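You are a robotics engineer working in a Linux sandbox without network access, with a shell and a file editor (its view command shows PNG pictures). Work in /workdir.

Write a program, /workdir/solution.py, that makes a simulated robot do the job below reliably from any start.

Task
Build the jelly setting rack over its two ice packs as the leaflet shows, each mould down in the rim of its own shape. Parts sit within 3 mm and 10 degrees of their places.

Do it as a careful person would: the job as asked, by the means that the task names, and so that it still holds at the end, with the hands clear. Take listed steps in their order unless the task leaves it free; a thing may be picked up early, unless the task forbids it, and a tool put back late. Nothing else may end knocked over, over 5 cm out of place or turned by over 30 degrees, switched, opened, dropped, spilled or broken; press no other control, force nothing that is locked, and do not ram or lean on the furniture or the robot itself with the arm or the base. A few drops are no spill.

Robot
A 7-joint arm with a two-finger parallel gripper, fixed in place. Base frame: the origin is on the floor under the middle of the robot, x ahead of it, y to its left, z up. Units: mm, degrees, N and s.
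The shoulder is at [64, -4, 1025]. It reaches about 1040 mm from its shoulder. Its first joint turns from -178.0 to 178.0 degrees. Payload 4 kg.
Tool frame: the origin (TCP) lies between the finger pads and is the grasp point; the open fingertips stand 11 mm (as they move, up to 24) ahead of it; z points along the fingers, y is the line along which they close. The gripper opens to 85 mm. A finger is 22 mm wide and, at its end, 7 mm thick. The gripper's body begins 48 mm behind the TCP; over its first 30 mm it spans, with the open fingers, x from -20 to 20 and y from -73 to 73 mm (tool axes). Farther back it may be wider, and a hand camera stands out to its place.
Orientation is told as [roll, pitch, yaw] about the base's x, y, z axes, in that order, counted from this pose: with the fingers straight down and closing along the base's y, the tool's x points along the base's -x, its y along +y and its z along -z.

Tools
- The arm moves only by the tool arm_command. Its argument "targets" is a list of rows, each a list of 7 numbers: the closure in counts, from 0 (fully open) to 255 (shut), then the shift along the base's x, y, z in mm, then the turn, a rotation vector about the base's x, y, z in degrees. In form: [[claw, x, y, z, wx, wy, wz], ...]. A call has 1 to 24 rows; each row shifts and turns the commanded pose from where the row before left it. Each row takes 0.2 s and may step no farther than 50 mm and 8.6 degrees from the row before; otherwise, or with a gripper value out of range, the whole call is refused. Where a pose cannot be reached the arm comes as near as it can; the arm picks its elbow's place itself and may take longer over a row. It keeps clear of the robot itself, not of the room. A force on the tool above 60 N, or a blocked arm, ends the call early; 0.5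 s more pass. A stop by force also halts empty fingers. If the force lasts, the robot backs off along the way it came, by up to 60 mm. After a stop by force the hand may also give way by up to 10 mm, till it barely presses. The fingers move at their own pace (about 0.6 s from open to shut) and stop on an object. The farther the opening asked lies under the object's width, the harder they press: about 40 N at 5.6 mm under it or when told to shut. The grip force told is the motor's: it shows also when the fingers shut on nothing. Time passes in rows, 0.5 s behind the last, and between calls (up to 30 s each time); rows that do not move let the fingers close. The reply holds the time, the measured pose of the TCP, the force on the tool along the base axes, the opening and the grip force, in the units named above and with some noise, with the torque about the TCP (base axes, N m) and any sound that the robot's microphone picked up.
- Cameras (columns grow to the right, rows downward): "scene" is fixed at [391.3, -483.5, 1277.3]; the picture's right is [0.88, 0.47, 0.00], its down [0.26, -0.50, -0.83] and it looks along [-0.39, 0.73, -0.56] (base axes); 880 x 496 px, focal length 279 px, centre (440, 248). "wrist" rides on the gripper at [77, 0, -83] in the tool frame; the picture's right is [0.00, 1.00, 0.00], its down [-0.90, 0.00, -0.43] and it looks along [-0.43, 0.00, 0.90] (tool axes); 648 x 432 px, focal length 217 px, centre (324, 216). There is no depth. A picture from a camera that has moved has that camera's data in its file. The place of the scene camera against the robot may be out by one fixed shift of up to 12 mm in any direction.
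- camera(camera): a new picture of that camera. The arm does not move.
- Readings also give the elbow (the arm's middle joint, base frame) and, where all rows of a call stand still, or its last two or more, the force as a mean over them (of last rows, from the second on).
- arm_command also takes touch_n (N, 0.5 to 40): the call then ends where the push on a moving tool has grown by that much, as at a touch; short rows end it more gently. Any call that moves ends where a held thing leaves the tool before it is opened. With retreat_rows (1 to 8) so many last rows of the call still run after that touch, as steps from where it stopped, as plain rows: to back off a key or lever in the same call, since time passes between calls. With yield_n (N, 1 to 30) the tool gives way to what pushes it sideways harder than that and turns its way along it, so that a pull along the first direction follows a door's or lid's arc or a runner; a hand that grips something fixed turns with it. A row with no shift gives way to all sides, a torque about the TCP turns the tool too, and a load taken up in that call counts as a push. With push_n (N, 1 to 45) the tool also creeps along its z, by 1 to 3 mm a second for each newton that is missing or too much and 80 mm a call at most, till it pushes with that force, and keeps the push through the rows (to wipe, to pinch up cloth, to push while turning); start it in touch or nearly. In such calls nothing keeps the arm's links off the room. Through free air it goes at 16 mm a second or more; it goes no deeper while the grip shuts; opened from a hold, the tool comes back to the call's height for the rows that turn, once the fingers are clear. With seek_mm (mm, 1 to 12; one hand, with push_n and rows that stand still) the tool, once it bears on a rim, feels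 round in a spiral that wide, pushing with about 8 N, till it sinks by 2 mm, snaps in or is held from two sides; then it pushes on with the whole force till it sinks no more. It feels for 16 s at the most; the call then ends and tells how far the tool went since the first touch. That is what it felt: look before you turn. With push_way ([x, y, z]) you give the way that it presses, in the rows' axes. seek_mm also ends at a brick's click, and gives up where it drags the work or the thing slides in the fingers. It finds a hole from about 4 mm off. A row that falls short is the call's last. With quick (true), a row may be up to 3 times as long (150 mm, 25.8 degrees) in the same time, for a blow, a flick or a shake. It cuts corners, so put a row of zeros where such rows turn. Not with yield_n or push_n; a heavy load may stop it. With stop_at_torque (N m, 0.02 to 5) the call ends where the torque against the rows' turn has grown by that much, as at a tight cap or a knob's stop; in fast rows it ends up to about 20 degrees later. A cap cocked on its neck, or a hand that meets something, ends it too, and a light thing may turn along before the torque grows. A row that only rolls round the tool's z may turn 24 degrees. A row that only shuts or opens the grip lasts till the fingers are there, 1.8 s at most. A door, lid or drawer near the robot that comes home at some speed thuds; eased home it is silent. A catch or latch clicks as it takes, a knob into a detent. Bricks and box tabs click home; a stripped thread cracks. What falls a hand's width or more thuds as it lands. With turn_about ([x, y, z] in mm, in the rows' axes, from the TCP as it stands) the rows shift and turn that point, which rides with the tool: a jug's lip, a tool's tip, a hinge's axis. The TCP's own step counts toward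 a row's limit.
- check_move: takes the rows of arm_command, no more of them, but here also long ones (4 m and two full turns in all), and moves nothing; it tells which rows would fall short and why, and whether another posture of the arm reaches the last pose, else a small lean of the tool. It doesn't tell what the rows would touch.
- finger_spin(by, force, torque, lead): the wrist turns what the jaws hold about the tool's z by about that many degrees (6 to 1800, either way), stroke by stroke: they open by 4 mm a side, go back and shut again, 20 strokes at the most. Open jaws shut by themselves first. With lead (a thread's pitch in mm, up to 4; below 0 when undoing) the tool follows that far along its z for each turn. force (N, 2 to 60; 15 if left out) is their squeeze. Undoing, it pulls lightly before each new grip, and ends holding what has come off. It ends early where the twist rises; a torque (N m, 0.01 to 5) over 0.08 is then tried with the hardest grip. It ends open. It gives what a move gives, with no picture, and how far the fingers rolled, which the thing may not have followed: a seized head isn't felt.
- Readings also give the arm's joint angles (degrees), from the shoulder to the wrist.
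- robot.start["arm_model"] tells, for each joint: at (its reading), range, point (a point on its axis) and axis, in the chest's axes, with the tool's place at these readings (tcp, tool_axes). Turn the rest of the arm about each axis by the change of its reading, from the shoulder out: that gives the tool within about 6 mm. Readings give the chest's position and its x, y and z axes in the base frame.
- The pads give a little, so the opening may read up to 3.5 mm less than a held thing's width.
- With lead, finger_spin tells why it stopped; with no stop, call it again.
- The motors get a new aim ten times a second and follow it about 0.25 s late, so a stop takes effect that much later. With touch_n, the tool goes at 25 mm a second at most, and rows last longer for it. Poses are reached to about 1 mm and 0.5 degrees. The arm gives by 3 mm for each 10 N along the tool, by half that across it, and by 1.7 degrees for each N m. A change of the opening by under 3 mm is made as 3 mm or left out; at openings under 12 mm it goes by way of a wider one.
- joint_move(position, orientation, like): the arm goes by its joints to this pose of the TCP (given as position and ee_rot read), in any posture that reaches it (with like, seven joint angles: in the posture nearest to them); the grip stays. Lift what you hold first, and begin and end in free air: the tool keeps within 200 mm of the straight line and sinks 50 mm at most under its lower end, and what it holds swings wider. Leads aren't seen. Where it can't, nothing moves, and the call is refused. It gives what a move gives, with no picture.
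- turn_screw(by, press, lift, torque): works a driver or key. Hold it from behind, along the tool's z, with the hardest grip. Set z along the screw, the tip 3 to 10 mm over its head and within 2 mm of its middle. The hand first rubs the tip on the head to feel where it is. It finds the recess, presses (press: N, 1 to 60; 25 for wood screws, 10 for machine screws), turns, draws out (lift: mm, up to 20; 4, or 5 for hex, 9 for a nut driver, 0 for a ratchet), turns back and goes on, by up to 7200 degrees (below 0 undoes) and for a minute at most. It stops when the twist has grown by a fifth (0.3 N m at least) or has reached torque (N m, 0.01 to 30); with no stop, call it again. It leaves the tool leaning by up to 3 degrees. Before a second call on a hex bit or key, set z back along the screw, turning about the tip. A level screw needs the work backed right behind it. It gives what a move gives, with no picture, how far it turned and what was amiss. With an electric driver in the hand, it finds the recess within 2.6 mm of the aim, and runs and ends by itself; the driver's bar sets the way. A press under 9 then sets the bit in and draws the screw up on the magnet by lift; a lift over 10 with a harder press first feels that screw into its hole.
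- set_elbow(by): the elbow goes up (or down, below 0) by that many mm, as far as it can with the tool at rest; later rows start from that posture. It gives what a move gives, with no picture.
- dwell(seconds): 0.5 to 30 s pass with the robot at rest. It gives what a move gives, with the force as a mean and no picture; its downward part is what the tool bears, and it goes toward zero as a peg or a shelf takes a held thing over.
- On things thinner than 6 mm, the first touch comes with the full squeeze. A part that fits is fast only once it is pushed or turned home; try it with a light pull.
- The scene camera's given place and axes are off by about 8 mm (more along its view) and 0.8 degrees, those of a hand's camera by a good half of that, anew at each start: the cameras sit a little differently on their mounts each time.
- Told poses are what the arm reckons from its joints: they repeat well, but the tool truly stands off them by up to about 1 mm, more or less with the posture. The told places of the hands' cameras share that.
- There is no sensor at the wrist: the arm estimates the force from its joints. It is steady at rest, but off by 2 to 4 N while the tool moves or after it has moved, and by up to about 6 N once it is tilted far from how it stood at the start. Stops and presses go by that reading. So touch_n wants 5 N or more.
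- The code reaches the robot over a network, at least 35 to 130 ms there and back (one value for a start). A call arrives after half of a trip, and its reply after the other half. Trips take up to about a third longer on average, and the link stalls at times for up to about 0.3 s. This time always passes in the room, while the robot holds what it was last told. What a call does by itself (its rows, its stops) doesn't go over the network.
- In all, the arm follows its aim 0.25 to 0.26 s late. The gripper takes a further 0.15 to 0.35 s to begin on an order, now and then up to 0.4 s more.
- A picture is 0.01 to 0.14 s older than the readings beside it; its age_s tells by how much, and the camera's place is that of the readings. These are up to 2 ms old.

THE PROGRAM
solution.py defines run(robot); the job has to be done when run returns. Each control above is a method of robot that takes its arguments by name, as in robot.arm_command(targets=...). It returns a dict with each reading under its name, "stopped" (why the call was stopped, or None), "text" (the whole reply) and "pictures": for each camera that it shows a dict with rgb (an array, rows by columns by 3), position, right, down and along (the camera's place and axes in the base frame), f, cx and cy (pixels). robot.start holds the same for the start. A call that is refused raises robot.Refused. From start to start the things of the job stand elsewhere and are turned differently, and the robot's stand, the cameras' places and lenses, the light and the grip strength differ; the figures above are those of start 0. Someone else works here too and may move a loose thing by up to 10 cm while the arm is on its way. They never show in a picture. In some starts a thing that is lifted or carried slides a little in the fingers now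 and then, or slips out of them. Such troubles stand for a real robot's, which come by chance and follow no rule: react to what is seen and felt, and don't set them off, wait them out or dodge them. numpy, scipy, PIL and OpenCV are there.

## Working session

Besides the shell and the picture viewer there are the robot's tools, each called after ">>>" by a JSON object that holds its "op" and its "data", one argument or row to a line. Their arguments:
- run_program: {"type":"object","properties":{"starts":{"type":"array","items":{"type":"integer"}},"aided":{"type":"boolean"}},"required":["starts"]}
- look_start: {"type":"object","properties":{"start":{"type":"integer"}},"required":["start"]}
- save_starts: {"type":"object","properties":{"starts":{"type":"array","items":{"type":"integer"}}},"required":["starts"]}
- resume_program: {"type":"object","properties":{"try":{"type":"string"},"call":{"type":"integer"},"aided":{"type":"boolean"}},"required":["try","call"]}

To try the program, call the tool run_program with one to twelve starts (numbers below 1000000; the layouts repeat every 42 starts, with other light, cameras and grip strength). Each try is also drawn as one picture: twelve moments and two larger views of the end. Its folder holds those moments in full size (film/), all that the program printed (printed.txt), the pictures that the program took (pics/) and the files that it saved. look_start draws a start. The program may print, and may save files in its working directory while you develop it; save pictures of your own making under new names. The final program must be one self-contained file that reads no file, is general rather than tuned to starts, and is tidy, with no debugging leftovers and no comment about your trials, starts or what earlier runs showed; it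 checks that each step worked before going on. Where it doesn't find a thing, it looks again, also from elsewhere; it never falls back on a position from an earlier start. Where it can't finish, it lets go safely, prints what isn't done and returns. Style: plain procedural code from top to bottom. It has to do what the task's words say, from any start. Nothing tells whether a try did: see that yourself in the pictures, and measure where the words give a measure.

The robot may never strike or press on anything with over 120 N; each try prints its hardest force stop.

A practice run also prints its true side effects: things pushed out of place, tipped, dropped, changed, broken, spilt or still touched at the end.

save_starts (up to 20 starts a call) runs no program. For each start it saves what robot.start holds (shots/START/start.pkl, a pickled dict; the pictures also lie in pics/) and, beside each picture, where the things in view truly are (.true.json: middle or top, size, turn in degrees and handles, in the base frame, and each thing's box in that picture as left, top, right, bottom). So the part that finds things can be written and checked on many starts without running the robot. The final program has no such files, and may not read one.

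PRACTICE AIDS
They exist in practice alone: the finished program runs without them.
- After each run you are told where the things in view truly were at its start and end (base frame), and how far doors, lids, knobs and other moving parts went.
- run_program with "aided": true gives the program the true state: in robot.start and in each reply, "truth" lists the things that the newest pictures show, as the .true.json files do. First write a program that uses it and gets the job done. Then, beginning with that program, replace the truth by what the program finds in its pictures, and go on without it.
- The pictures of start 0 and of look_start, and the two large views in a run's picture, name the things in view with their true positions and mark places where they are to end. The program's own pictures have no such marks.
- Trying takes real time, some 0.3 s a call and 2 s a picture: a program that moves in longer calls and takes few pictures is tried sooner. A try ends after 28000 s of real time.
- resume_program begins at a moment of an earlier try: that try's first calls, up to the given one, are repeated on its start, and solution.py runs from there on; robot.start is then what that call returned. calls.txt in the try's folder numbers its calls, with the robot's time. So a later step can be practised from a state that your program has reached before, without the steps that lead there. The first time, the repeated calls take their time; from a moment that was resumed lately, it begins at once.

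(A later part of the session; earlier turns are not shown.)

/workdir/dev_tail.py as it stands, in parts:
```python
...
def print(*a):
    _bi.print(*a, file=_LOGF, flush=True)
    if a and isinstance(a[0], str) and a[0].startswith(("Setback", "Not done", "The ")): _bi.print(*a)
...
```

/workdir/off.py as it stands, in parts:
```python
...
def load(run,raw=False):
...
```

```bash
cd /workdir && cat > t21.py <<'E'
import pickle,glob,re,sys,numpy as np
np.set_printoptions(precision=1,suppress=True,linewidth=200)
N={'deep square mould':(-58,37),'deep hexagon mould':(58,37),'deep leaf mould':(58,37),'rack leg':None,'mould deck':(0,0)}
for d in sorted(glob.glob('runs/028*')):
    m=pickle.load(open(d+'/meta.pkl','rb'))
    T=[(v['truth']['things'] if isinstance(v['truth'],dict) else v['truth']) for v in m['views'] if v['truth']]
    pans=[t for tr in T for t in tr if t['name']=='ice pan']
    L=[l for l in open(d+'/log.txt') if 'refit pan' in l]
    yaw=np.median([float(re.findall(r'y(-?\d+\.\d)',l)[1]) for l in L[-4:]]); y=np.radians(yaw); R=np.array([[np.cos(y),-np.sin(y)],[np.sin(y),np.cos(y)]])
    c=np.array(pans[-1]['centre'][:2]); out=[]
    for t in T[-1]:
        if t['name'] in N and t['centre'][2]>780:
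            p=R.T@(np.array(t['centre'][:2])-c)
            opts=[(98,55),(-98,55),(98,-55),(-98,-55)] if N[t['name']] is None else [N[t['name']],-np.array(N[t['name']])]
            e=min((p-o for o in np.array(opts)),key=np.linalg.norm); out.append(f"{t['name'].split()[1]}{t['centre'][2]}:{e}")
    print(d[5:],round(yaw,1),pans[-1].get('turn'),' '.join(out))
E
python3 t21.py
```

```text
028_start134 101.1 None deck786.0:[0. 0.] leaf783.0:[-0.3 -0.5] leaf783.0:[-0.7  0.7] deck846.0:[-1.   0.2] square843.0:[-1.  0.] square843.0:[-1.   0.3] hexagon843.0:[-1.1  0.7]
028_start170 90.2 None deck786.0:[0. 0.] leaf783.0:[-0.8  0.8] leaf783.0:[-0.2 -0.7] deck846.0:[0. 1.] square843.0:[0.2 0.3] square843.0:[ 0.8 -0.3] hexagon843.0:[-0.2  0.3]
028_start174 95.8 None deck786.0:[0. 0.] leaf783.0:[-0.1 -0.6] leaf783.0:[-0.  -0.4] deck846.0:[ 1.  -0.1] square843.0:[-0.5 -1. ] square843.0:[ 0.3 -1. ] hexagon843.0:[-0.  -0.4]
028_start177 90.8 None deck786.0:[-0. -1.] leaf783.0:[-0.5 -0.8] leaf783.0:[-0.5 -1.2] deck846.0:[-1. -1.] square843.0:[-1.5 -0.8] square843.0:[-0.5 -1.2] hexagon843.0:[-0.6 -2.2]
028_start180 89.3 None deck786.0:[ 1. -1.] leaf783.0:[ 1.6 -1.3] leaf783.0:[ 0.5 -1.7] deck846.0:[ 2. -1.] square843.0:[ 1.6 -1.7] square843.0:[ 2.5 -2.3] hexagon843.0:[ 2.5 -1.7]
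028_start182 71.1 None deck786.0:[ 0.3 -0.9] leaf783.0:[ 0.1 -0.8] leaf783.0:[-0.7 -0.5] deck846.0:[ 0.3 -0.9] square843.0:[ 0.5 -1.7] square843.0:[ 0.8 -2.1] hexagon843.0:[ 1.4 -1.4]
028_start185 89.8 None deck786.0:[0. 0.] leaf783.0:[ 0.9 -0.8] leaf783.0:[-0.9 -0.2] deck846.0:[ 0. -1.] square843.0:[ 0.1 -1.8] square843.0:[-0.1 -1.2] hexagon843.0:[ 0.1 -0.2]
028_start186 80.6 None deck786.0:[-1.  -0.2] leaf783.0:[-0.4  0.9] leaf783.0:[-0.7 -0.1] deck846.0:[0. 0.] square843.0:[-0.7 -1.1] square843.0:[-0.3  0.9] hexagon843.0:[ 0.6 -1.9]
```

>>> {"op": "run_program", "data": {
  "starts": [20,21,22,23,24,25],
  "aided": false
}}

```text
start 20: the program ran to its end; ended at 732 s after 483 calls; force stops 0; side effects: none; picture: runs/029_start20/film.png
truly, at the start (base frame, mm): ice pan middle [670.0, 222.0, 759.0], turned -108.0 degrees; flat ice pack middle [459.0, 322.0, 753.0], turned -86.0 degrees; flat ice pack middle [464.0, 246.0, 753.0], turned -86.0 degrees; mould deck middle [528.0, 572.0, 761.0], turned -95.0 degrees; deep heart mould middle [578.0, -1.0, 755.0], turned -94.0 degrees; deep heart mould middle [503.0, 4.0, 755.0], turned -94.0 degrees; deep star mould middle [492.0, -145.0, 755.0], turned -94.0 degrees; deep star mould middle [653.0, -7.0, 755.0], turned -94.0 degrees; deep leaf mould middle [640.0, -156.0, 755.0], turned -94.0 degrees; deep leaf mould middle [565.0, -151.0, 755.0], turned -94.0 degrees; mould deck middle [683.0, 558.0, 761.0], turned -95.0 degrees; deep square mould middle [720.0, -87.0, 755.0], turned -94.0 degrees; deep square mould middle [646.0, -81.0, 755.0], turned -94.0 degrees; deep triangle mould middle [500.0, -71.0, 755.0], turned -94.0 degrees; deep triangle mould middle [730.0, -12.0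, 755.0], turned -94.0 degrees; deep hexagon mould middle [571.0, -76.0, 755.0], turned -94.0 degrees
truly, at the end (base frame, mm): ice pan middle [670.0, 222.0, 759.0], turned -108.0 degrees; mould deck middle [669.0, 221.0, 786.0], turned -108.0 degrees; deep heart mould middle [616.0, 178.0, 783.0], turned 73.0 degrees; deep star mould middle [635.0, 233.0, 783.0], turned -72.0 degrees; deep leaf mould middle [651.0, 287.0, 783.0], turned -108.0 degrees; mould deck middle [668.0, 221.0, 846.0], turned -108.0 degrees; deep square mould middle [721.0, 264.0, 843.0], turned -108.0 degrees; deep square mould middle [616.0, 176.0, 843.0], turned -108.0 degrees; deep triangle mould middle [636.0, 234.0, 843.0], turned -48.0 degrees; deep triangle mould middle [709.0, 208.0, 843.0], turned -107.0 degrees; deep hexagon mould middle [686.0, 156.0, 843.0], turned -108.0 degrees; deep hexagon mould middle [651.0, 287.0, 843.0], turned -107.0 degrees; rack leg middle [751.0, 298.0, 803.0], turned -104.0 degrees; rack leg middle [691.0, 111.0, 803.0], turned -104.0 degrees; rack leg middle [646.0, 331.0, 803.0], turned -74.0 degrees; rack leg middle [586.0, 145.0, 803.0], turned -74.0 degrees
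The rack is built.

start 21: the program ran to its end; ended at 739 s after 472 calls; force stops 0; side effects: none; picture: runs/029_start21/film.png
truly, at the start (base frame, mm): ice pan middle [681.0, 272.0, 759.0], turned -100.0 degrees; flat ice pack middle [480.0, 358.0, 753.0], turned -90.0 degrees; flat ice pack middle [480.0, 282.0, 753.0], turned -90.0 degrees; mould deck middle [532.0, 586.0, 761.0], turned -87.0 degrees; deep heart mould middle [583.0, 26.0, 755.0], turned -98.0 degrees; deep heart mould middle [508.0, 36.0, 755.0], turned -98.0 degrees; deep star mould middle [489.0, -113.0, 755.0], turned -98.0 degrees; deep star mould middle [658.0, 16.0, 755.0], turned -98.0 degrees; deep leaf mould middle [636.0, -132.0, 755.0], turned -98.0 degrees; deep leaf mould middle [562.0, -122.0, 755.0], turned -98.0 degrees; mould deck middle [688.0, 595.0, 761.0], turned -87.0 degrees; deep square mould middle [720.0, -67.0, 755.0], turned -98.0 degrees; deep square mould middle [646.0, -58.0, 755.0], turned -98.0 degrees; deep triangle mould middle [502.0, -38.0, 755.0], turned -98.0 degrees; deep triangle mould middle [735.0, 6.0, 755.0], turned -98.0 degrees; deep hexagon mould middle [572.0, -48.0, 755.0], turned -98.0 degrees
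truly, at the end (base frame, mm): ice pan middle [681.0, 272.0, 759.0], turned -100.0 degrees; mould deck middle [680.0, 272.0, 786.0], turned -100.0 degrees; deep heart mould middle [633.0, 222.0, 783.0], turned 80.0 degrees; deep star mould middle [645.0, 280.0, 783.0], turned -64.0 degrees; deep leaf mould middle [655.0, 336.0, 783.0], turned -100.0 degrees; mould deck middle [680.0, 272.0, 846.0], turned -100.0 degrees; deep square mould middle [727.0, 322.0, 843.0], turned -101.0 degrees; deep square mould middle [633.0, 222.0, 843.0], turned -100.0 degrees; deep triangle mould middle [646.0, 282.0, 843.0], turned -40.0 degrees; deep triangle mould middle [721.0, 265.0, 843.0], turned -100.0 degrees; deep hexagon mould middle [705.0, 208.0, 843.0], turned -100.0 degrees; deep hexagon mould middle [654.0, 335.0, 843.0], turned -100.0 degrees; rack leg middle [752.0, 358.0, 803.0], turned -100.0 degrees; rack leg middle [644.0, 379.0, 803.0], turned -101.0 degrees; rack leg middle [716.0, 166.0, 803.0], turned -100.0 degrees; rack leg middle [608.0, 186.0, 803.0], turned -100.0 degrees
The rack is built.

start 22: the program ran to its end; ended at 697 s after 462 calls; force stops 0; side effects: none; picture: runs/029_start22/film.png
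truly, at the start (base frame, mm): ice pan middle [596.0, 264.0, 759.0], turned -82.0 degrees; flat ice pack middle [430.0, 358.0, 753.0], turned -90.0 degrees; flat ice pack middle [430.0, 282.0, 753.0], turned -90.0 degrees; mould deck middle [457.0, 596.0, 761.0], turned -96.0 degrees; deep heart mould middle [527.0, 33.0, 755.0], turned -95.0 degrees; deep heart mould middle [453.0, 39.0, 755.0], turned -95.0 degrees; deep star mould middle [440.0, -111.0, 755.0], turned -95.0 degrees; deep star mould middle [603.0, 26.0, 755.0], turned -95.0 degrees; deep leaf mould middle [588.0, -123.0, 755.0], turned -95.0 degrees; deep leaf mould middle [513.0, -117.0, 755.0], turned -95.0 degrees; mould deck middle [612.0, 579.0, 761.0], turned -96.0 degrees; deep square mould middle [669.0, -55.0, 755.0], turned -95.0 degrees; deep square mould middle [594.0, -48.0, 755.0], turned -95.0 degrees; deep triangle mould middle [449.0, -36.0, 755.0], turned -95.0 degrees; deep triangle mould middle [680.0, 19.0, 755.0], turned -95.0 degrees; deep hexagon mould middle [520.0, -42.0, 755.0], turned -95.0 degrees
truly, at the end (base frame, mm): ice pan middle [596.0, 264.0, 759.0], turned -82.0 degrees; mould deck middle [595.0, 265.0, 786.0], turned -82.0 degrees; deep heart mould middle [567.0, 202.0, 783.0], turned 99.0 degrees; deep star mould middle [561.0, 259.0, 783.0], turned -118.0 degrees; deep leaf mould middle [550.0, 317.0, 783.0], turned -81.0 degrees; mould deck middle [596.0, 265.0, 846.0], turned -82.0 degrees; deep square mould middle [624.0, 327.0, 843.0], turned -82.0 degrees; deep square mould middle [567.0, 202.0, 843.0], turned -81.0 degrees; deep triangle mould middle [561.0, 264.0, 843.0], turned -22.0 degrees; deep triangle mould middle [638.0, 271.0, 843.0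], turned -82.0 degrees; deep hexagon mould middle [642.0, 213.0, 843.0], turned -82.0 degrees; deep hexagon mould middle [551.0, 317.0, 843.0], turned -82.0 degrees; rack leg middle [555.0, 160.0, 803.0], turned -81.0 degrees; rack leg middle [636.0, 370.0, 803.0], turned -82.0 degrees; rack leg middle [527.0, 354.0, 803.0], turned -82.0 degrees; rack leg middle [664.0, 175.0, 803.0], turned -82.0 degrees
The rack is built.

start 23: the program ran to its end; ended at 1492 s after 700 calls; force stops 0; side effects: setting left tipped; setting left on the floor; setting deck1 on the floor; picture: runs/029_start23/film.png
truly, at the start (base frame, mm): ice pan middle [743.0, 312.0, 759.0], turned -80.0 degrees; flat ice pack middle [537.0, 406.0, 753.0], turned -95.0 degrees; flat ice pack middle [531.0, 330.0, 753.0], turned -95.0 degrees; mould deck middle [566.0, 638.0, 761.0], turned -92.0 degrees; deep heart mould middle [619.0, 66.0, 755.0], turned -88.0 degrees; deep heart mould middle [544.0, 63.0, 755.0], turned -88.0 degrees; deep star mould middle [551.0, -87.0, 755.0], turned -88.0 degrees; deep star mould middle [695.0, 69.0, 755.0], turned -88.0 degrees; deep leaf mould middle [699.0, -81.0, 755.0], turned -88.0 degrees; deep leaf mould middle [624.0, -84.0, 755.0], turned -88.0 degrees; mould deck middle [722.0, 633.0, 761.0], turned -92.0 degrees; deep square mould middle [771.0, -3.0, 755.0], turned -88.0 degrees; deep square mould middle [696.0, -6.0, 755.0], turned -88.0 degrees; deep triangle mould middle [551.0, -12.0, 755.0], turned -88.0 degrees; deep triangle mould middle [772.0, 72.0, 755.0], turned -88.0 degrees; deep hexagon mould middle [621.0, -9.0, 755.0], turned -88.0 degrees
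truly, at the end (base frame, mm): ice pan middle [743.0, 312.0, 759.0], turned -80.0 degrees; mould deck middle [743.0, 311.0, 786.0], turned -80.0 degrees; deep heart mould middle [770.0, 374.0, 783.0], turned -80.0 degrees; deep heart mould middle [717.0, 247.0, 783.0], turned 100.0 degrees; deep star mould middle [709.0, 303.0, 783.0], turned -116.0 degrees; deep star mould middle [780.0, 315.0, 783.0], turned -153.0 degrees; deep leaf mould middle [697.0, 361.0, 783.0], turned -80.0 degrees; deep leaf mould middle [790.0, 259.0, 783.0], turned -80.0 degrees; mould deck middle [-110.0, 742.0, 19.0], turned -165.0 degrees; deep square mould middle [771.0, -3.0, 755.0], turned -88.0 degrees; deep square mould middle [696.0, -6.0, 755.0], turned -88.0 degrees; deep triangle mould middle [551.0, -12.0, 755.0], turned -88.0 degrees; deep triangle mould middle [772.0, 72.0, 755.0], turned -88.0 degrees; deep hexagon mould middle [621.0, -9.0, 755.0], turned -88.0 degrees; deep hexagon mould middle [774.0, -78.0, 755.0], turned -88.0 degrees; rack leg middle [814.0, 224.0, 803.0], turned -84.0 degrees
Setback: the pack has slipped.
The pack has slipped out of the fingers.
Setback: no grip suits the teal deck.
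Setback: the teal deck can't be found.
Setback: the teal deck can't be found.
Setback: the teal deck can't be found.
Setback: the teal deck can't be found.
Setback: the teal deck can't be found.
Setback: the teal deck can't be found.
Setback: the teal deck can't be found.
Not done: the teal deck could not be put in its place. Still to be set: teal deck, square, triangle, hexagon.

start 24: the program ran to its end; ended at 726 s after 489 calls; force stops 0; side effects: none; picture: runs/029_start24/film.png
truly, at the start (base frame, mm): ice pan middle [669.0, 252.0, 759.0], turned -103.0 degrees; flat ice pack middle [459.0, 361.0, 753.0], turned -91.0 degrees; flat ice pack middle [457.0, 285.0, 753.0], turned -91.0 degrees; mould deck middle [521.0, 605.0, 761.0], turned -91.0 degrees; deep heart mould middle [574.0, 45.0, 755.0], turned -90.0 degrees; deep heart mould middle [499.0, 45.0, 755.0], turned -90.0 degrees; deep star mould middle [499.0, -105.0, 755.0], turned -90.0 degrees; deep star mould middle [649.0, 45.0, 755.0], turned -90.0 degrees; deep leaf mould middle [647.0, -105.0, 755.0], turned -90.0 degrees; deep leaf mould middle [572.0, -105.0, 755.0], turned -90.0 degrees; mould deck middle [677.0, 601.0, 761.0], turned -91.0 degrees; deep square mould middle [723.0, -30.0, 755.0], turned -90.0 degrees; deep square mould middle [648.0, -30.0, 755.0], turned -90.0 degrees; deep triangle mould middle [502.0, -30.0, 755.0], turned -90.0 degrees; deep triangle mould middle [727.0, 45.0, 755.0], turned -90.0 degrees; deep hexagon mould middle [573.0, -30.0, 755.0], turned -90.0 degrees
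truly, at the end (base frame, mm): ice pan middle [669.0, 252.0, 759.0], turned -103.0 degrees; mould deck middle [668.0, 253.0, 786.0], turned -102.0 degrees; deep heart mould middle [620.0, 204.0, 783.0], turned 77.0 degrees; deep star mould middle [634.0, 261.0, 783.0], turned -66.0 degrees; deep leaf mould middle [692.0, 187.0, 783.0], turned -102.0 degrees; deep leaf mould middle [645.0, 317.0, 783.0], turned -103.0 degrees; mould deck middle [668.0, 252.0, 846.0], turned -103.0 degrees; deep square mould middle [717.0, 301.0, 843.0], turned -102.0 degrees; deep square mould middle [619.0, 204.0, 843.0], turned -103.0 degrees; deep triangle mould middle [635.0, 263.0, 843.0], turned -43.0 degrees; deep triangle mould middle [709.0, 243.0, 843.0], turned -103.0 degrees; deep hexagon mould middle [692.0, 188.0, 843.0], turned -103.0 degrees; deep hexagon mould middle [645.0, 318.0, 843.0], turned -102.0 degrees; rack leg middle [636.0, 360.0, 803.0], turned -103.0 degrees; rack leg middle [594.0, 168.0, 803.0], turned -103.0 degrees; rack leg middle [743.0, 336.0, 803.0], turned -103.0 degrees
Setback: the white deck has slipped.
The white deck has slipped out of the fingers.
The rack is built.

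start 25: the program ran to its end; ended at 712 s after 463 calls; force stops 0; side effects: none; picture: runs/029_start25/film.png
truly, at the start (base frame, mm): ice pan middle [628.0, 215.0, 759.0], turned 98.0 degrees; flat ice pack middle [444.0, 312.0, 753.0], turned -88.0 degrees; flat ice pack middle [447.0, 236.0, 753.0], turned -88.0 degrees; mould deck middle [459.0, 546.0, 761.0], turned -86.0 degrees; deep heart mould middle [538.0, -3.0, 755.0], turned -91.0 degrees; deep heart mould middle [463.0, -1.0, 755.0], turned -91.0 degrees; deep star mould middle [460.0, -151.0, 755.0], turned -91.0 degrees; deep star mould middle [613.0, -5.0, 755.0], turned -91.0 degrees; deep leaf mould middle [609.0, -154.0, 755.0], turned -91.0 degrees; deep leaf mould middle [534.0, -153.0, 755.0], turned -91.0 degrees; mould deck middle [615.0, 557.0, 761.0], turned -86.0 degrees; deep square mould middle [685.0, -81.0, 755.0], turned -91.0 degrees; deep square mould middle [610.0, -79.0, 755.0], turned -91.0 degrees; deep triangle mould middle [465.0, -76.0, 755.0], turned -91.0 degrees; deep triangle mould middle [691.0, -6.0, 755.0], turned -91.0 degrees; deep hexagon mould middle [535.0, -78.0, 755.0], turned -91.0 degrees
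truly, at the end (base frame, mm): ice pan middle [628.0, 215.0, 759.0], turned 98.0 degrees; mould deck middle [629.0, 216.0, 786.0], turned -82.0 degrees; deep heart mould middle [600.0, 154.0, 783.0], turned 98.0 degrees; deep star mould middle [594.0, 212.0, 783.0], turned -46.0 degrees; deep leaf mould middle [585.0, 269.0, 783.0], turned -82.0 degrees; deep leaf mould middle [673.0, 164.0, 783.0], turned -82.0 degrees; mould deck middle [629.0, 217.0, 846.0], turned -82.0 degrees; deep square mould middle [600.0, 154.0, 843.0], turned -83.0 degrees; deep square mould middle [658.0, 279.0, 843.0], turned -82.0 degrees; deep triangle mould middle [595.0, 216.0, 843.0], turned -22.0 degrees; deep triangle mould middle [670.0, 223.0, 843.0], turned -82.0 degrees; deep hexagon mould middle [673.0, 164.0, 843.0], turned -82.0 degrees; deep hexagon mould middle [584.0, 269.0, 843.0], turned -82.0 degrees; rack leg middle [587.0, 112.0, 803.0], turned -77.0 degrees; rack leg middle [562.0, 306.0, 803.0], turned -80.0 degrees; rack leg middle [697.0, 127.0, 803.0], turned -80.0 degrees
The rack is built.
```

View /workdir/runs/029_start23/film.png

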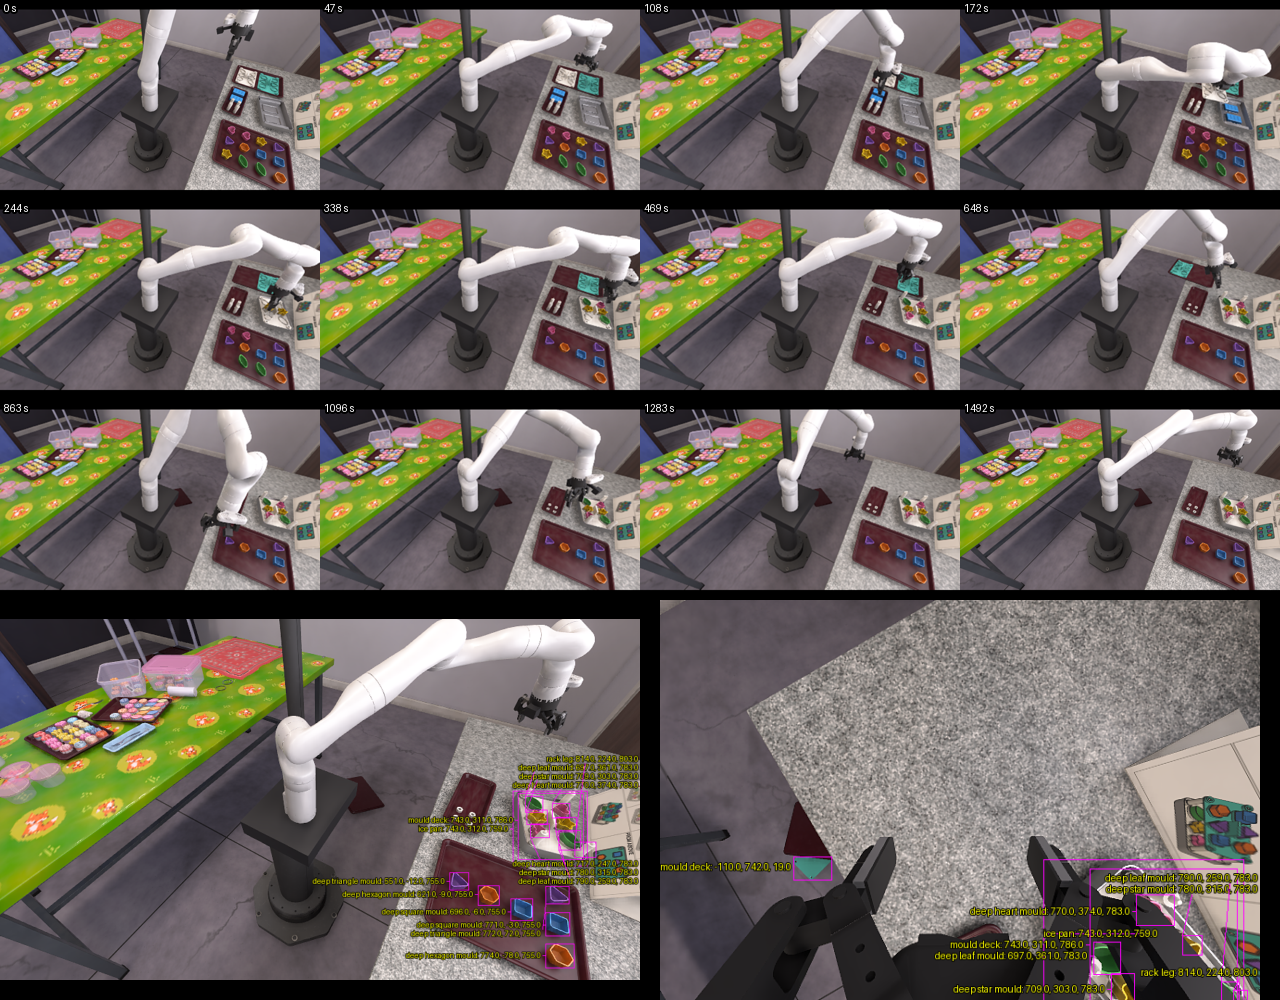

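```bash
cd /workdir; ls runs/029_start23 runs/029_start23/film; ls runs/029_start23/pics | wc -l; cat runs/029_start23/printed.txt; head -c 600 runs/029_start23/calls.txt; wc -l runs/029_start23/calls.txt
```

```text
runs/029_start23:
calls.txt
film
film.png
pics
printed.txt
solution.py

runs/029_start23/film:
00_0s.png
01_47s.png
02_108s.png
03_172s.png
04_244s.png
05_338s.png
06_469s.png
07_648s.png
08_863s.png
09_1096s.png
10_1283s.png
11_1492s.png
368
Setback: the pack has slipped.
The pack has slipped out of the fingers.
Setback: no grip suits the teal deck.
Setback: the teal deck can't be found.
Setback: the teal deck can't be found.
Setback: the teal deck can't be found.
Setback: the teal deck can't be found.
Setback: the teal deck can't be found.
Setback: the teal deck can't be found.
Setback: the teal deck can't be found.
Not done: the teal deck could not be put in its place. Still to be set: teal deck, square, triangle, hexagon.
1 7.8 s joint_move
2 10.8 s arm_command
3 11.7 s arm_command
4 11.8 s camera
5 15.3 s arm_command
6 16.1 s arm_command
7 16.1 s camera
8 19.3 s arm_command
9 20.1 s arm_command
10 20.1 s camera
11 25.5 s arm_command
12 26.3 s arm_command
13 26.3 s camera
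14 31.7 s arm_command
15 32.7 s arm_command
16 33.4 s arm_command
17 33.5 s camera
18 38.1 s arm_command
19 38.8 s arm_command
20 38.9 s camera
21 42.2 s arm_command
22 43.0 s arm_command
23 43.0 s camera
24 47.2 s arm_command
25 48.0 s arm_command
26 48.0 s camera
27 71.5 s arm_command
28 72.3 s arm_command
29 72.3 s camera
30 73.6 s arm_comm700 runs/029_start23/calls.txt
```

```bash
cd /workdir && cat src/3_motion.py src/4_plan.py
```

```text
# ---------------------------------------------------------------- moving

def note(reply):
    axes = Rotation.from_euler("xyz", reply["ee_rot"], degrees=True).as_matrix() @ np.diag([-1, 1, -1])
    state.update(tool=frame(reply["position"], axes), opening=reply["gripper_width"])
    state["joints"] = reply["joint angles"]  #DBG
    if reply.get("stopped") or "sound" in reply.get("text", ""): print("    REPLY", reply["time"], reply["stopped"], reply["contact_force"], reply["gripper_width"], [l for l in reply["text"].split("\n") if "sound" in l])  #DBG
    return reply


def follow(poses, step=40, **options):
    """Takes the tool through these poses and tells whether it was stopped on the way."""
    rows, last, owed = [], state["tool"], np.zeros(6)
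    for goal in poses:
        change = np.r_[goal[:3, 3] - last[:3, 3], turn_between(last, goal)]
        count = int(max(np.linalg.norm(change[:3]) / step, np.linalg.norm(change[3:]) / 7.5)) + 1
        for _ in range(count):
            owed += change / count
            rows.append([state["claw"], *owed.round(1).tolist()])
            owed -= rows[-1][1:]
        last = goal
    for first in range(0, len(rows), 24):
        stopped = note(state["robot"].arm_command(targets=rows[first:first + 24], **options))["stopped"]
        if grip_lost():
            raise Setback(f"the {held()['kind']} has slipped")
        if stopped:
            return True
    return False


def move(poses, step=40, **options):
    if follow(poses, step, **options):
        raise Setback("the hand was stopped on its way")


def grip_lost():
    return held() is not None and state["opening"] < state["width"] - 4


def aim_fingers(opening):
    state["claw"] = int(np.clip(round(255 * (1 - opening / OPEN)), 0, 255))


def set_fingers(opening):
    aim_fingers(opening)
    note(state["robot"].arm_command(targets=[[state["claw"], 0, 0, 0, 0, 0, 0]]))


def wrist_of(tool):
    """The wrist joint as seen from the shoulder."""
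    return tool[:3, 3] - WRIST_TO_TCP * tool[:3, 2] - SHOULDER


def bearing(tool):
    return np.degrees(np.arctan2(tool[1, 3] - SHOULDER[1], tool[0, 3] - SHOULDER[0]))


def twist_of(tool):
    """About the angle of the arm's last joint."""
    return wrap(tool_angles(tool)[0] - bearing(tool))


def within_reach(tool):
    wrist = wrist_of(tool)
    reach = np.linalg.norm(wrist)
    return pose(*unit(wrist[:2]) * (np.clip(reach, ARM_FOLDED, ARM_REACH + 2) - reach)) @ tool


def way_to(goal):
    """Poses from the tool's to the goal that stay in reach and never wind the wrist through its stop."""
    start = state["tool"]
    first, last = (np.r_[tool[:3, 3], twist_of(tool), tool_angles(tool)[1:]] for tool in (start, goal))
    count = int(max(np.linalg.norm((last - first)[:3]) / 30, abs(last - first)[3:].max() / 6)) + 2
    poses = []
    for x, y, z, twist, lean, roll in np.linspace(first, last, count):
        poses.append(within_reach(tool_pose([x, y, z], bearing(pose(x, y)) + twist, lean, roll)))
    return [start, *poses[1:-1], goal]


def camera_over(spot, heading, lean):
    """The tool's pose that puts the wrist camera at this spot."""
    tool = tool_pose(spot, heading, lean)
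    tool[:3, 3] -= tool[:3, :3] @ CAMERA_IN_TOOL
    return tool


def height_map():
    """The height of what stands on the counter, widened by a margin, in cells of 5 mm."""
    heights = np.full((400, 300), state["counter"] + TRAY_FLOOR + MOULD, np.float32)
    for thing in state["things"]:
        for outline, low, top in SOLIDS[thing["kind"]] if thing["on"] != "hand" else []:
            points = apply(pose_of(thing), np.r_[at_height(outline, low), at_height(outline, top)])
            layer = np.zeros_like(heights)
            cv2.fillConvexPoly(layer, cv2.convexHull(map_cells(points)), points[:, 2].max())
            heights = np.maximum(heights, layer)
    return cv2.dilate(heights, np.ones((7, 7)))


def map_cells(points):
    return np.clip(np.rint(points[:, :2] / 5 + [0, 200]), 0, [299, 399]).astype(np.int32)


def rises_needed(poses):
    """How far each pose of the tool must be raised for the hand and its load, even if that slides
    down to the fingertips, to pass over everything."""
    steps = np.stack(np.meshgrid([0, 0.5, 1], np.linspace(0, 1, 7), [0, 0.5, 1]), -1).reshape(-1, 3)
    boxes = np.r_[hand_boxes(state["opening"]), hand_boxes(OPEN * (1 - state["claw"] / 255))]
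    body = np.vstack([low + (high - low) * steps for low, high in boxes])
    if held():
        load = apply(held()["pose"], SKIN[held()["kind"]])
        body = np.r_[body, load, load + [0, 0, grip_depth(held()["kind"]) - HEADROOM / 2]]
    heights, rises = height_map(), []
    for tool in poses:
        points = apply(tool, body)
        columns, rows = map_cells(points).T
        rises.append(max(0, (heights[rows, columns] + HEADROOM - points[:, 2]).max()))
    return np.array(rises)


def travel(goal):
    """Straight up, over whatever stands in between, and straight down; with a load, feeling the way down."""
    if not near(goal, 8):
        poses = way_to(goal)
        levels = maximum_filter1d([tool[2, 3] for tool in poses] + rises_needed(poses), 3)
        levels = np.minimum(np.maximum.accumulate(levels), np.maximum.accumulate(levels[::-1])[::-1])
        poses = [within_reach(raised(tool, level - tool[2, 3])) for tool, level in zip(poses, levels)]
        move([poses[0], *poses])
    if held():
        move([goal], 5, touch_n=12)
    else:
        move([goal])
    miss = distance(state["tool"], goal)
    print("    travel", goal[:3, 3].round(1), tool_angles(goal).round(0), "reach %.0f miss %.1f" % (np.linalg.norm(wrist_of(goal)), miss), state.get("joints"))  #DBG
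    if miss > 6:
        raise Setback("the arm fell short of its goal")


def near(goal, tolerance):
    """Whether the tool stands straight above or below this pose."""
    return apart(state["tool"], goal) < tolerance and angle_between(state["tool"], goal) < tolerance


def settle(goal):
    """Corrects the tool's pose until it is as near to the goal as the arm can tell."""
    for _ in range(3):
        if distance(state["tool"], goal) < 0.6 and angle_between(state["tool"], goal) < 0.4:
            return
        move([goal], 10)


def lower(goal):
    """Goes down gently to the goal or to a touch, and tells how much of the way is left."""
    follow([goal], 2.5, touch_n=7)
    return state["tool"][2, 3] - goal[2, 3]


def lift(height):
    move([raised(state["tool"], 12), raised(state["tool"], height)], 12)


def look_from(tool):
    """A picture from the nearest pose to this one that is in reach and clear of everything."""
    tool = within_reach(tool)
    travel(within_reach(raised(tool, rises_needed([tool])[0])))
    return look()


# ---------------------------------------------------------------- planning a grip

def grip_on(kind, direction, side, lean):
    """The tool's pose in a part's own frame, and the part's width between the jaws."""
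    outline = SOLIDS[kind][1 if kind in RIMS else 0][0]
    along = outline @ pose(yaw=direction)[:2, 0]
    contacts = [np.average(outline, 0, np.exp(-abs(along - end) / 0.3)) for end in (along.min(), along.max())]
    (height, floor), slant = HOLD[kind], np.radians(lean)
    depth = min(16, (height - floor - 11 * abs(np.sin(slant))) / np.cos(slant))
    tool = tool_pose([*np.mean(contacts, 0), height], direction + 90 * side, lean)
    return tool @ pose(z=depth - fingertip(np.ptp(along))), np.ptp(along)


def obstacles(place, apart_from):
    """Points on the other parts around a pose."""
    others = [thing for thing in state["things"] if thing is not apart_from]
    points = np.vstack([apply(pose_of(thing), SKIN[thing["kind"]]) for thing in others])
    return points[(np.linalg.norm(points[:, :2] - place[:2, 3], axis=1) < 150) & (points[:, 2] > place[2, 3])]


def room_for(tool, opening, points):
    """The gap between the hand and the nearest of these points."""
    local, boxes = apply(np.linalg.inv(tool), points), hand_boxes(opening)
    gaps = np.maximum(np.maximum(boxes[:, :1] - local, local - boxes[:, 1:]), 0)
    return np.sqrt(np.square(gaps).sum(2).min(initial=400))


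def strain(tool, opening, points):
    """How ill a pose of the tool suits the arm and the room around it; infinite if it can't be taken."""
    reaches = [np.linalg.norm(wrist_of(raised(tool, height))) for height in (0, HOVER)]
    outward = tool[:2, 2] @ unit(tool[:2, 3] - SHOULDER[:2])
    if max(reaches) > ARM_REACH or min(reaches) < ARM_FOLDED or abs(twist_of(tool)) > 155 or outward < -0.55:
        return np.inf
    gap = room_for(tool, opening, points)
    lowest = tool[2, 3] + (hand_boxes(opening) * tool[2, :3]).min(1).sum(1).min()
    if gap < 0.7 or lowest < state["counter"] - 0.5:
        return np.inf
    return (max(0, 4 - gap) ** 2 / 2 + (max(0, max(reaches) - 708) / 14) ** 2 + max(0, 330 - min(reaches)) / 40
            + (twist_of(tool) / 140) ** 4 + max(0, -outward))


def turns_of(kind):
    return [pose(yaw=yaw) for yaw in np.arange(0, 360, 360 / FOLD[kind])]


def best_setting(kind, grip, width, seat, points):
    """The strain and the tool's pose for setting a part, held with this grip, into its seat."""
    tools = [seat @ turn @ grip for turn in turns_of(kind)]
    costs = [strain(tool, width + 5, points) + off_course(tool) for tool in tools]
    return min(costs), tools[np.argmin(costs)]


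def off_course(tool):
    return angle_between(state["tool"], tool) / 300


def grips_on(kind, seat, points):
    """The grips with which a part can be set into the seat, as (cost, grip, width)."""
    lying = kind == "lying post"  # taken with the hand leaning back, it stands when the hand leans far forward
    for (direction, drawback), side, lean in product(JAWS[kind].items(), (-1,) if lying else (1, -1),
                                                     (-25, -30, -35) if lying else range(0, 41, 5)):
        grip, width = grip_on(kind, direction, side, lean)
        setting = best_setting("post", np.linalg.inv(LYING) @ grip, width, seat, points) if lying \
            else best_setting(kind, grip, width, seat, points)
        yield drawback + (lean / 30) ** 2 + setting[0], grip, width


def best_plan(things, seat):
    """The best way to take one of these parts, which are alike, so that it can be set into the seat."""
    best = {"cost": np.inf}
    for thing in things:
        kind, start = thing["kind"], pose_of(thing)
        points, slacks = obstacles(start, thing), (6,) if kind == "pack" else (14, 9, 5)
        for base, grip, width in grips_on(kind, seat, obstacles(seat, thing)):
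            for turn, slack in product(turns_of(kind) if base < best["cost"] else [], slacks):
                tool = start @ turn @ grip
                cost = base + (14 - slack) ** 2 / 30 + strain(tool, width + slack, points) + off_course(tool)
                cost += 8 * sum(apart(tool, old) < 15 and abs(tool[:3, 1] @ old[:3, 1]) > 0.9 and slack == tried
                                for old, tried in thing.get("shunned", []))
                if cost < best["cost"]:
                    best = {"cost": cost, "thing": thing, "turn": turn, "tool": tool, "width": width, "slack": slack}
    return best if "thing" in best else None
```

```bash
cd /workdir && cat src/5_steps.py
```

```text
# ---------------------------------------------------------------- finding the parts

def get_ready():
    """Brings the arm into the posture from which it reaches the whole counter: elbow up, wrist unwound."""
    ready = tool_pose([450, 0, 1000], 0, 10)
    angles = Rotation.from_matrix(ready[:3, :3] @ np.diag([-1, 1, -1])).as_euler("xyz", degrees=True)
    try:
        note(state["robot"].joint_move(position=ready[:3, 3].tolist(), orientation=angles.tolist(),
                                       like=[0, 15, 0, 90, 0, 70, 0]))
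    except state["robot"].Refused:
        travel(ready)


def pictures_from(tools):
    if not held():
        aim_fingers(OPEN)
    return [look_from(tool) for tool in tools]


def look_around(shift=0):
    return pictures_from([camera_over([x - shift, y + shift, state["counter"] + 250], heading + shift, lean)
                          for x, y, heading, lean in SURVEY])


def floor_of(kind):
    return state["counter"] + {"pan": 0, "post": TRAY_FLOOR + SOCKET}.get(kind, TRAY_FLOOR)


def take_stock(views):
    for kind, count in COUNT.items():
        if len(things_of(kind)) < count:
            thing = {"kind": kind, "on": None}
            for where, _ in find(thing, views, *WORKPLACE, floor_of(kind)):
                if len(things_of(kind)) < count and not taken(thing, where):
                    state["things"].append({**thing, "pose": where})
                    print("  found", kind, sp(where))  #DBG


def survey():
    """Calibrates the camera and finds the whole kit, looking again from elsewhere where that fails."""
    calibrated, missing = False, list(COUNT)
    for shift in (0, 35, -25):
        views = look_around(shift)
        calibrated = calibrated or calibrate(views)
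        print("calibrated", calibrated, state["mount"][:3, 3], state["counter"])  #DBG
        if calibrated:
            take_stock(views)
            missing = [kind for kind, count in COUNT.items() if len(things_of(kind)) < count]
        if not missing:
            return
    raise Failure("not found: " + ", ".join(missing))


def views_of(where):
    """Two pictures of a place from above, from different sides."""
    above = pose(*where[:3, 3] + [0, 0, 210], bearing(where))
    return pictures_from([camera_over(apply(above, [-40, 65 * side, 0]), bearing(where) - 25 * side, 18)
                          for side in (1, -1)])


def nearby(thing, views):
    """The pose and quality of a part that someone may have shifted."""
    old = pose_of(thing)
    for where, quality in find(thing, views, old[:2, 3] - 120, old[:2, 3] + 120, old[2, 3]):
        twins = [where @ turn for turn in turns_of(thing["kind"])]
        print("    nearby", thing["kind"], sp(old), "->", sp(where), "q %.2f" % quality)  #DBG
        return min(twins, key=lambda new: angle_between(old, new)), quality
    return old, 0


def locate(thing, views):
    """A part is believed to have been moved only if it shows clearly better elsewhere."""
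    where, quality = refit(thing, views)
    elsewhere, better = nearby(thing, views) if quality < PLAIN else (where, 0)
    return (elsewhere, better) if better > quality + 0.15 else (where, quality)


def slide_to(thing, where):
    """Books a level move of a part. If it is a long one, or a deck's, what is below has moved with it."""
    old = pose_of(thing)
    turn = 0 if thing["kind"] == "post" else turn_between(old, where)[2]
    change = pose(*where[:2, 3], 0, turn) @ pose(*-old[:2, 3])
    while thing["on"] is not None and (apart(old, where) > 6 or thing["kind"] in RIMS):
        thing = thing["on"]
    set_pose(thing, change @ pose_of(thing))
    return apart(old, where)


def keep_track(thing, view):
    """Follows a part, looking for it if it is not where it was, and tells how far it has moved."""
    old = pose_of(thing)
    where, quality = locate(thing, [view])
    if quality < CONVINCING:
        where, quality = locate(thing, [view, *views_of(old)])
    if quality > (FAINT if apart(old, where) < 3 else CONVINCING):
        return slide_to(thing, where)
    if thing["on"] is not None:
        raise Setback(f"the {thing['kind']} is not where it was set")
    search(thing)
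    return np.inf


def search(thing):
    """Finds a part that has fallen or gone: first around its last place, then on the whole counter."""
    last = pose_of(thing)[:2, 3]
    views = views_of(pose(*last, max(state["counter"], pose_of(thing)[2, 3] - 40)))
    found = find_fallen(thing, views, last - 130, last + 130)
    if found[1] < SURE and thing["kind"] in HUE:
        found = best_of([found, find_by_colour(thing, views)])
    if found[1] < PLAIN:
        found = best_of([found, find_fallen(thing, look_around(), *WORKPLACE)])
    where, quality, thing["kind"] = found
    if quality < CONVINCING:
        raise Setback(f"the {thing['kind']} can't be found")
    set_pose(thing, where)
    where = refit_tipped(thing, views_of(where), where)[0]
    if thing["kind"] == "lying post":  # it is round, so no side of it is up
        roll = np.degrees(np.arctan2(where[2, 1], where[2, 2]))
        where = where @ pose(z=9) @ small_move([0, 0, 0, -roll, 0, 0]) @ pose(z=-9)
    set_pose(thing, where)
    print("  SEARCH", thing["kind"], sp(pose_of(thing)), "q %.2f" % quality)  #DBG


def note_neighbours(thing, view):
    for other in state["things"]:
        if other is not thing and other["on"] is None and other["kind"] in [*SMALL, "pack"] \
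                and apart(pose_of(other), pose_of(thing)) < 160 \
                and in_sight(view, apply(pose_of(other), EDGES[other["kind"]]["points"]), other).mean() > 0.9:
            where, quality = locate(other, [view])
            if quality > PLAIN and apart(where, pose_of(other)) > 3:
                slide_to(other, where)


# ---------------------------------------------------------------- taking a part and setting it

def approach(kind, support, seat):
    """Hovers over a loose part of this kind until it shows where it was expected, and gives the plan for it."""
    loose = [thing for thing in state["things"] if thing["kind"].endswith(kind) and thing["on"] is None]
    chosen, shift = [state["part"]] if state["part"] else [], np.inf
    for _ in range(8):
        plan = best_plan(chosen, pose_of(support) @ seat) or best_plan(loose, pose_of(support) @ seat)
        if plan is None:
            raise Setback(f"no grip suits the {kind}")
        state["part"], chosen, hover = plan["thing"], [plan["thing"]], raised(plan["tool"], HOVER)
        aim_fingers(plan["width"] + plan["slack"])
        if shift < 3 and near(hover, 7):
            return plan
        print("  plan", plan["thing"]["kind"], "cost %.1f width %.1f slack %.1f" % (plan["cost"], plan["width"], plan["slack"]))  #DBG
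        travel(hover)
        view = look()
        shift = keep_track(plan["thing"], view)
        note_neighbours(plan["thing"], view)
    raise Setback(f"the {kind} does not come to rest")


def take(plan):
    """Grips a part and lifts it."""
    thing, tool, kind = plan["thing"], plan["tool"], plan["thing"]["kind"]
    settle(pose(*pose_of(thing)[:3, 2] * (grip_depth(kind) + 6)) @ tool)
    left = lower(tool)
    if left > 3:
        thing.setdefault("shunned", []).append((tool, plan["slack"]))
        raise Setback(f"the fingers came down on something at the {kind}")
    set_fingers(0)
    print("    gripped left %.1f width %.1f" % (left, state["opening"]))  #DBG
    if abs(state["opening"] - plan["width"]) > 4:
        set_fingers(plan["width"] + plan["slack"])
        raise Setback(f"the jaws missed the {kind}")
    state.update(width=state["opening"], source=state["tool"])
    hand_over(thing, "hand")
    thing["pose"][1, 3] -= apply(np.linalg.inv(state["tool"]), tool[:3, 3])[1]
    if kind == "lying post":
        thing.update(kind="post", pose=thing["pose"] @ plan["turn"] @ LYING)
    lift(HOVER)


def setting_for(thing, where):
    """The tool's pose for letting go. Where the part has slid in the jaws so that the fingers would
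    touch or the arm would not reach, it is let go a little higher or leaning toward the robot."""
    grip, points, best = np.linalg.inv(thing["pose"]), obstacles(where, thing), (np.inf, None)
    for fall, lean in product(range(11), range(2 if thing["kind"] in RIMS else 4)):
        drawback = 1.5 * fall + 0.8 * lean
        if drawback < best[0]:
            tilt = Rotation.from_rotvec(-lean * pose(yaw=bearing(where))[:3, 1], degrees=True).as_matrix()
            place = raised(frame(where[:3, 3], tilt @ where[:3, :3]), fall)
            cost, tool = best_setting(thing["kind"], grip, state["width"], place, points)
            best = min(best, (cost + drawback, tool), key=lambda entry: entry[0])
    if best[0] == np.inf:
        raise Setback(f"the {thing['kind']} can't be set down as it is held")
    return best[1]


def aim_for(support, seat):
    """A seat's pose, shifted within its play so that the offsets of the parts below it do not add up."""
    place, ideal = pose_of(support) @ seat, seat
    while support["on"] is not None:
        support, ideal = support["on"], support["seat"] @ ideal
    pull = (pose_of(support) @ ideal - place)[:2, 3] / 2
    return pose(*unit(pull) * min(np.linalg.norm(pull), PLAY)) @ place


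def line_up(thing, support, seat):
    """Brings the held part just over its seat, measures both, and gives the tool's pose for setting it."""
    kind, confirmed = thing["kind"], False
    if kind in RIMS:  # a held deck hides what is below it
        aside, (along, across) = raised(setting_for(thing, pose_of(support) @ seat), 35), pose_of(support)[:2, :2].T
        aside[:2, 3] += 90 * along * np.sign(along @ (state["tool"] - aside)[:2, 3]) - 135 * across * np.sign(across[0])
        view = look_from(aside)
        refit_held(thing, view)
        keep_track(support, view)
    for _ in range(5):
        travel(raised(setting_for(thing, pose_of(support) @ seat), 17 if kind in SMALL else 30))
        view = look()
        refit_held(thing, view)
        if kind not in RIMS and not confirmed:
            keep_track(support, view)
        confirmed = state["tool"] is not view["tool"]
        goal = setting_for(thing, aim_for(support, seat))
        print("    AIM", (aim_for(support, seat) - pose_of(support) @ seat)[:2, 3].round(2))  #DBG
        if near(goal, 5):
            return goal
    raise Setback(f"the {kind} can't be lined up with its place")


def put(thing, support, seat):
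    """Sets the held part into its seat, lets go and checks it."""
    for nudge in NUDGES:
        goal = line_up(thing, support, seat)
        goal[:2, 3] += pose(yaw=tool_angles(goal)[0])[:2, :2] @ nudge
        settle(raised(goal, 13))
        left = lower(raised(goal, -1.5)) - 1.5
        print("    lowered left %.1f" % left, (state["tool"][:3, 3] - goal[:3, 3]).round(1), turn_between(goal, state["tool"]).round(1))  #DBG
        if left < 3:
            break
        lift(20)
    else:
        raise Setback(f"the {thing['kind']} does not go down into its place")
    let_go()
    inward = -np.sign(state["tool"][:2, 1] @ (state["tool"][:2, 3] - SHOULDER[:2]))
    views = [look(), look_from(state["tool"] @ pose(y=80 * inward))]
    if not seated(thing, support, seat, views) and not seated(thing, support, seat, views + views_of(pose_of(thing))):
        raise Setback(f"the {thing['kind']} does not sit in its place")


def let_go():
    hand_over(held(), None)
    set_fingers(state["opening"] + 5.5)
    lift(HOVER + 10)


def set_down(tool):
    """Feels its way down to about this pose of the tool and lets go there."""
    travel(raised(tool, HOVER))
    lower(raised(tool, -8))
    let_go()


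def seated(thing, support, seat, views, bar=FAINT):
    """Whether the pictures show a part in its seat. If so, it is booked as sitting there."""
    kind = thing["kind"]
    if kind != "teal deck":  # it hides the deck below it
        below, sureness = refit(support, views)
        if sureness > CONVINCING:
            slide_to(support, below)
    place, top = pose_of(support) @ seat, np.array([0, 0, SOLIDS[kind][0][2]])
    where, quality = refit_tipped(thing, views, place)
    off = np.linalg.inv(place) @ where
    miss, turn = apply(off, top) - top, 0 if kind == "post" else yaw_of(off)
    print("  CHECK", kind, miss.round(1), "turn %.1f tilt %.1f q %.2f" % (turn, tilt_of(off), quality), views[0].get("n"))  #DBG
    if quality < bar or np.linalg.norm(miss[:2]) > 2.3 or abs(miss[2]) > 2.3 or abs(turn) > 7 or tilt_of(off) > 6.5:
        return False
    thing.update(on=support, seat=seat, pose=seat if kind == "post" else seat @ pose(*miss[:2], 0, turn))
    return True


def free_hand():
    """Sets a part that is still held back where it came from, and raises the hand."""
    thing = held()
    if thing:
        set_fingers(0)
        if state["opening"] < 2.5:
            print(f"The {thing['kind']} has slipped out of the fingers.")
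            hand_over(thing, None)
        elif grip_lost():  # it hangs by its very top
            thing["pose"], state["width"] = pose(z=30) @ thing["pose"], state["opening"]
    if held():
        set_down(state["source"])
    else:
        lift(HOVER)


def fit_part(kind, support, seat, astray=None):
    """One step of the leaflet. A part that has gone astray is looked for and taken anew."""
    state["part"] = astray
    for attempt in range(ATTEMPTS):
        try:
            if attempt:
                free_hand()
            if state["part"]:
                search(state["part"])
                where = pose_of(state["part"])
                if apart(where, pose_of(support) @ seat) < 6 and state["part"]["kind"] == kind \
                        and seated(state["part"], support, seat, views_of(where)):
                    return
                if kind in RIMS:
                    uncover(state["part"], support)
            print("STEP", kind, sp(pose_of(support) @ seat))  #DBG
            if kind in RIMS:
                draw_near(things_of(kind)[0], support, seat)
            take(approach(kind, support, seat))
            put(held(), support, seat)
            return
        except Setback as setback:
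            print(f"Setback: {setback}.")
    raise Failure(f"the {kind} could not be put in its place")


def review(support):
    """Looks over the small parts that stand on a deck or in the pan, and sets again what has left its seat."""
    views = views_of(pose_of(support))
    for thing in [thing for thing in state["things"] if thing["on"] is support and thing["kind"] not in RIMS]:
        seat = thing["seat"]
        if not (seated(thing, support, seat, views, PLAIN)
                or seated(thing, support, seat, views_of(pose_of(thing)), CONVINCING)):
            print(f"A {thing['kind']} has left its place.")
            hand_over(thing, None)
            fit_part(thing["kind"], support, seat, thing)
            views = views_of(pose_of(support))


def uncover(deck, support):
    """Takes a deck that has gone astray off the rack, back to the decks' tray, and mends what it has upset."""
    if apart(pose_of(deck), pose_of(support)) < apart(pose_of(deck), state["parking"]):
        take(approach(deck["kind"], {"on": None, "pose": state["parking"]}, pose()))
        set_down(setting_for(deck, state["parking"]))
        search(deck)
    review(support)
    state["part"] = deck


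def draw_near(deck, support, seat):
    """Slides a deck that is out of reach toward the robot, with the shut fingers behind its fin."""
    for _ in range(4):
        if best_plan([deck], pose_of(support) @ seat):
            return
        where = pose_of(deck)
        where = where @ pose(yaw=0 if where[1, 0] > 0 else 180)
        for roll in range(15, 46, 5):
            hook = where @ pose(y=-5, z=36) @ small_move(np.array([0, 0, 0, -roll, 0, 0])) @ pose(y=-15) \
                   @ tool_pose([0, 0, 0], 0, 30) @ pose(z=10 - fingertip(0))
            if np.linalg.norm(wrist_of(raised(hook, HOVER))) < ARM_REACH - 15:
                break
        aim_fingers(0)
        travel(raised(hook, HOVER))
        if keep_track(deck, look()) > 3 or not near(hook, 7):
            continue
        if lower(hook) < 5:
            for pull in range(20, 151, 10):
                if best_plan([{**deck, "pose": where @ pose(y=pull - 15)}], pose_of(support) @ seat):
                    break
            follow([pose(*where[:2, 1] * (pull + 3)) @ hook], 5, touch_n=20)
            set_pose(deck, pose(*(state["tool"][:2, 3] - hook[:2, 3] - 3 * where[:2, 1])) @ pose_of(deck))
            follow([pose(*-4 * where[:2, 1]) @ state["tool"]])
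        lift(HOVER)
        keep_track(deck, look())


def fill(kind, support, seats):
    """Sets a part into each of these seats, the far ones first."""
    for seat in sorted(seats, key=lambda seat: -np.linalg.norm((pose_of(support) @ seat)[:2, 3])):
        fit_part(kind, support, seat)


def fill_rims(deck):
    for shape, *_ in RIMS[deck["kind"]]:
        fill(shape, deck, [pose(x, y, PLATE, turn) for name, x, y, turn in rims_of(deck["kind"]) if name == shape])


def build():
    (pan,), (white,), (teal,) = (things_of(kind) for kind in ("pan", "white deck", "teal deck"))
    state["parking"] = pose_of(white)
    fill("pack", pan, [pose(x, y, PAN_FLOOR) for x, y in POCKETS])
    fill("white deck", pan, [pose(z=LEDGE)])
    fill_rims(white)
    fill("post", white, [pose(x, y, SOCKET) for x, y in SOCKETS])
    review(white)
    fill("teal deck", white, [pose(z=SOCKET + POST)])
    fill_rims(teal)
    review(teal)


def withdraw():
    """Leaves the hand empty and clear of everything."""
    try:
        free_hand()
    except (Setback, state["robot"].Refused):
        if held():
            hand_over(held(), None)
            lower(raised(state["tool"], state["counter"] - state["tool"][2, 3]))
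            set_fingers(state["opening"] + 8)
        follow([raised(state["tool"], HOVER)], 12)


def run(robot):
    state.update(robot=robot, balance=np.ones(3, np.float32), mount=np.eye(4), counter=COUNTER_GUESS, things=[], claw=0)
    note(robot.start)
    try:
        get_ready()
        survey()
        build()
        print("The rack is built.")
    except (Setback, Failure, robot.Refused) as trouble:
        placed = [thing["kind"] for thing in state["things"] if isinstance(thing["on"], dict)]
        left = [kind for kind, count in COUNT.items() if kind != "pan" and placed.count(kind) < count]
        print(f"Not done: {trouble}. Still to be set: {', '.join(left) or 'nothing'}.")
    withdraw()
```

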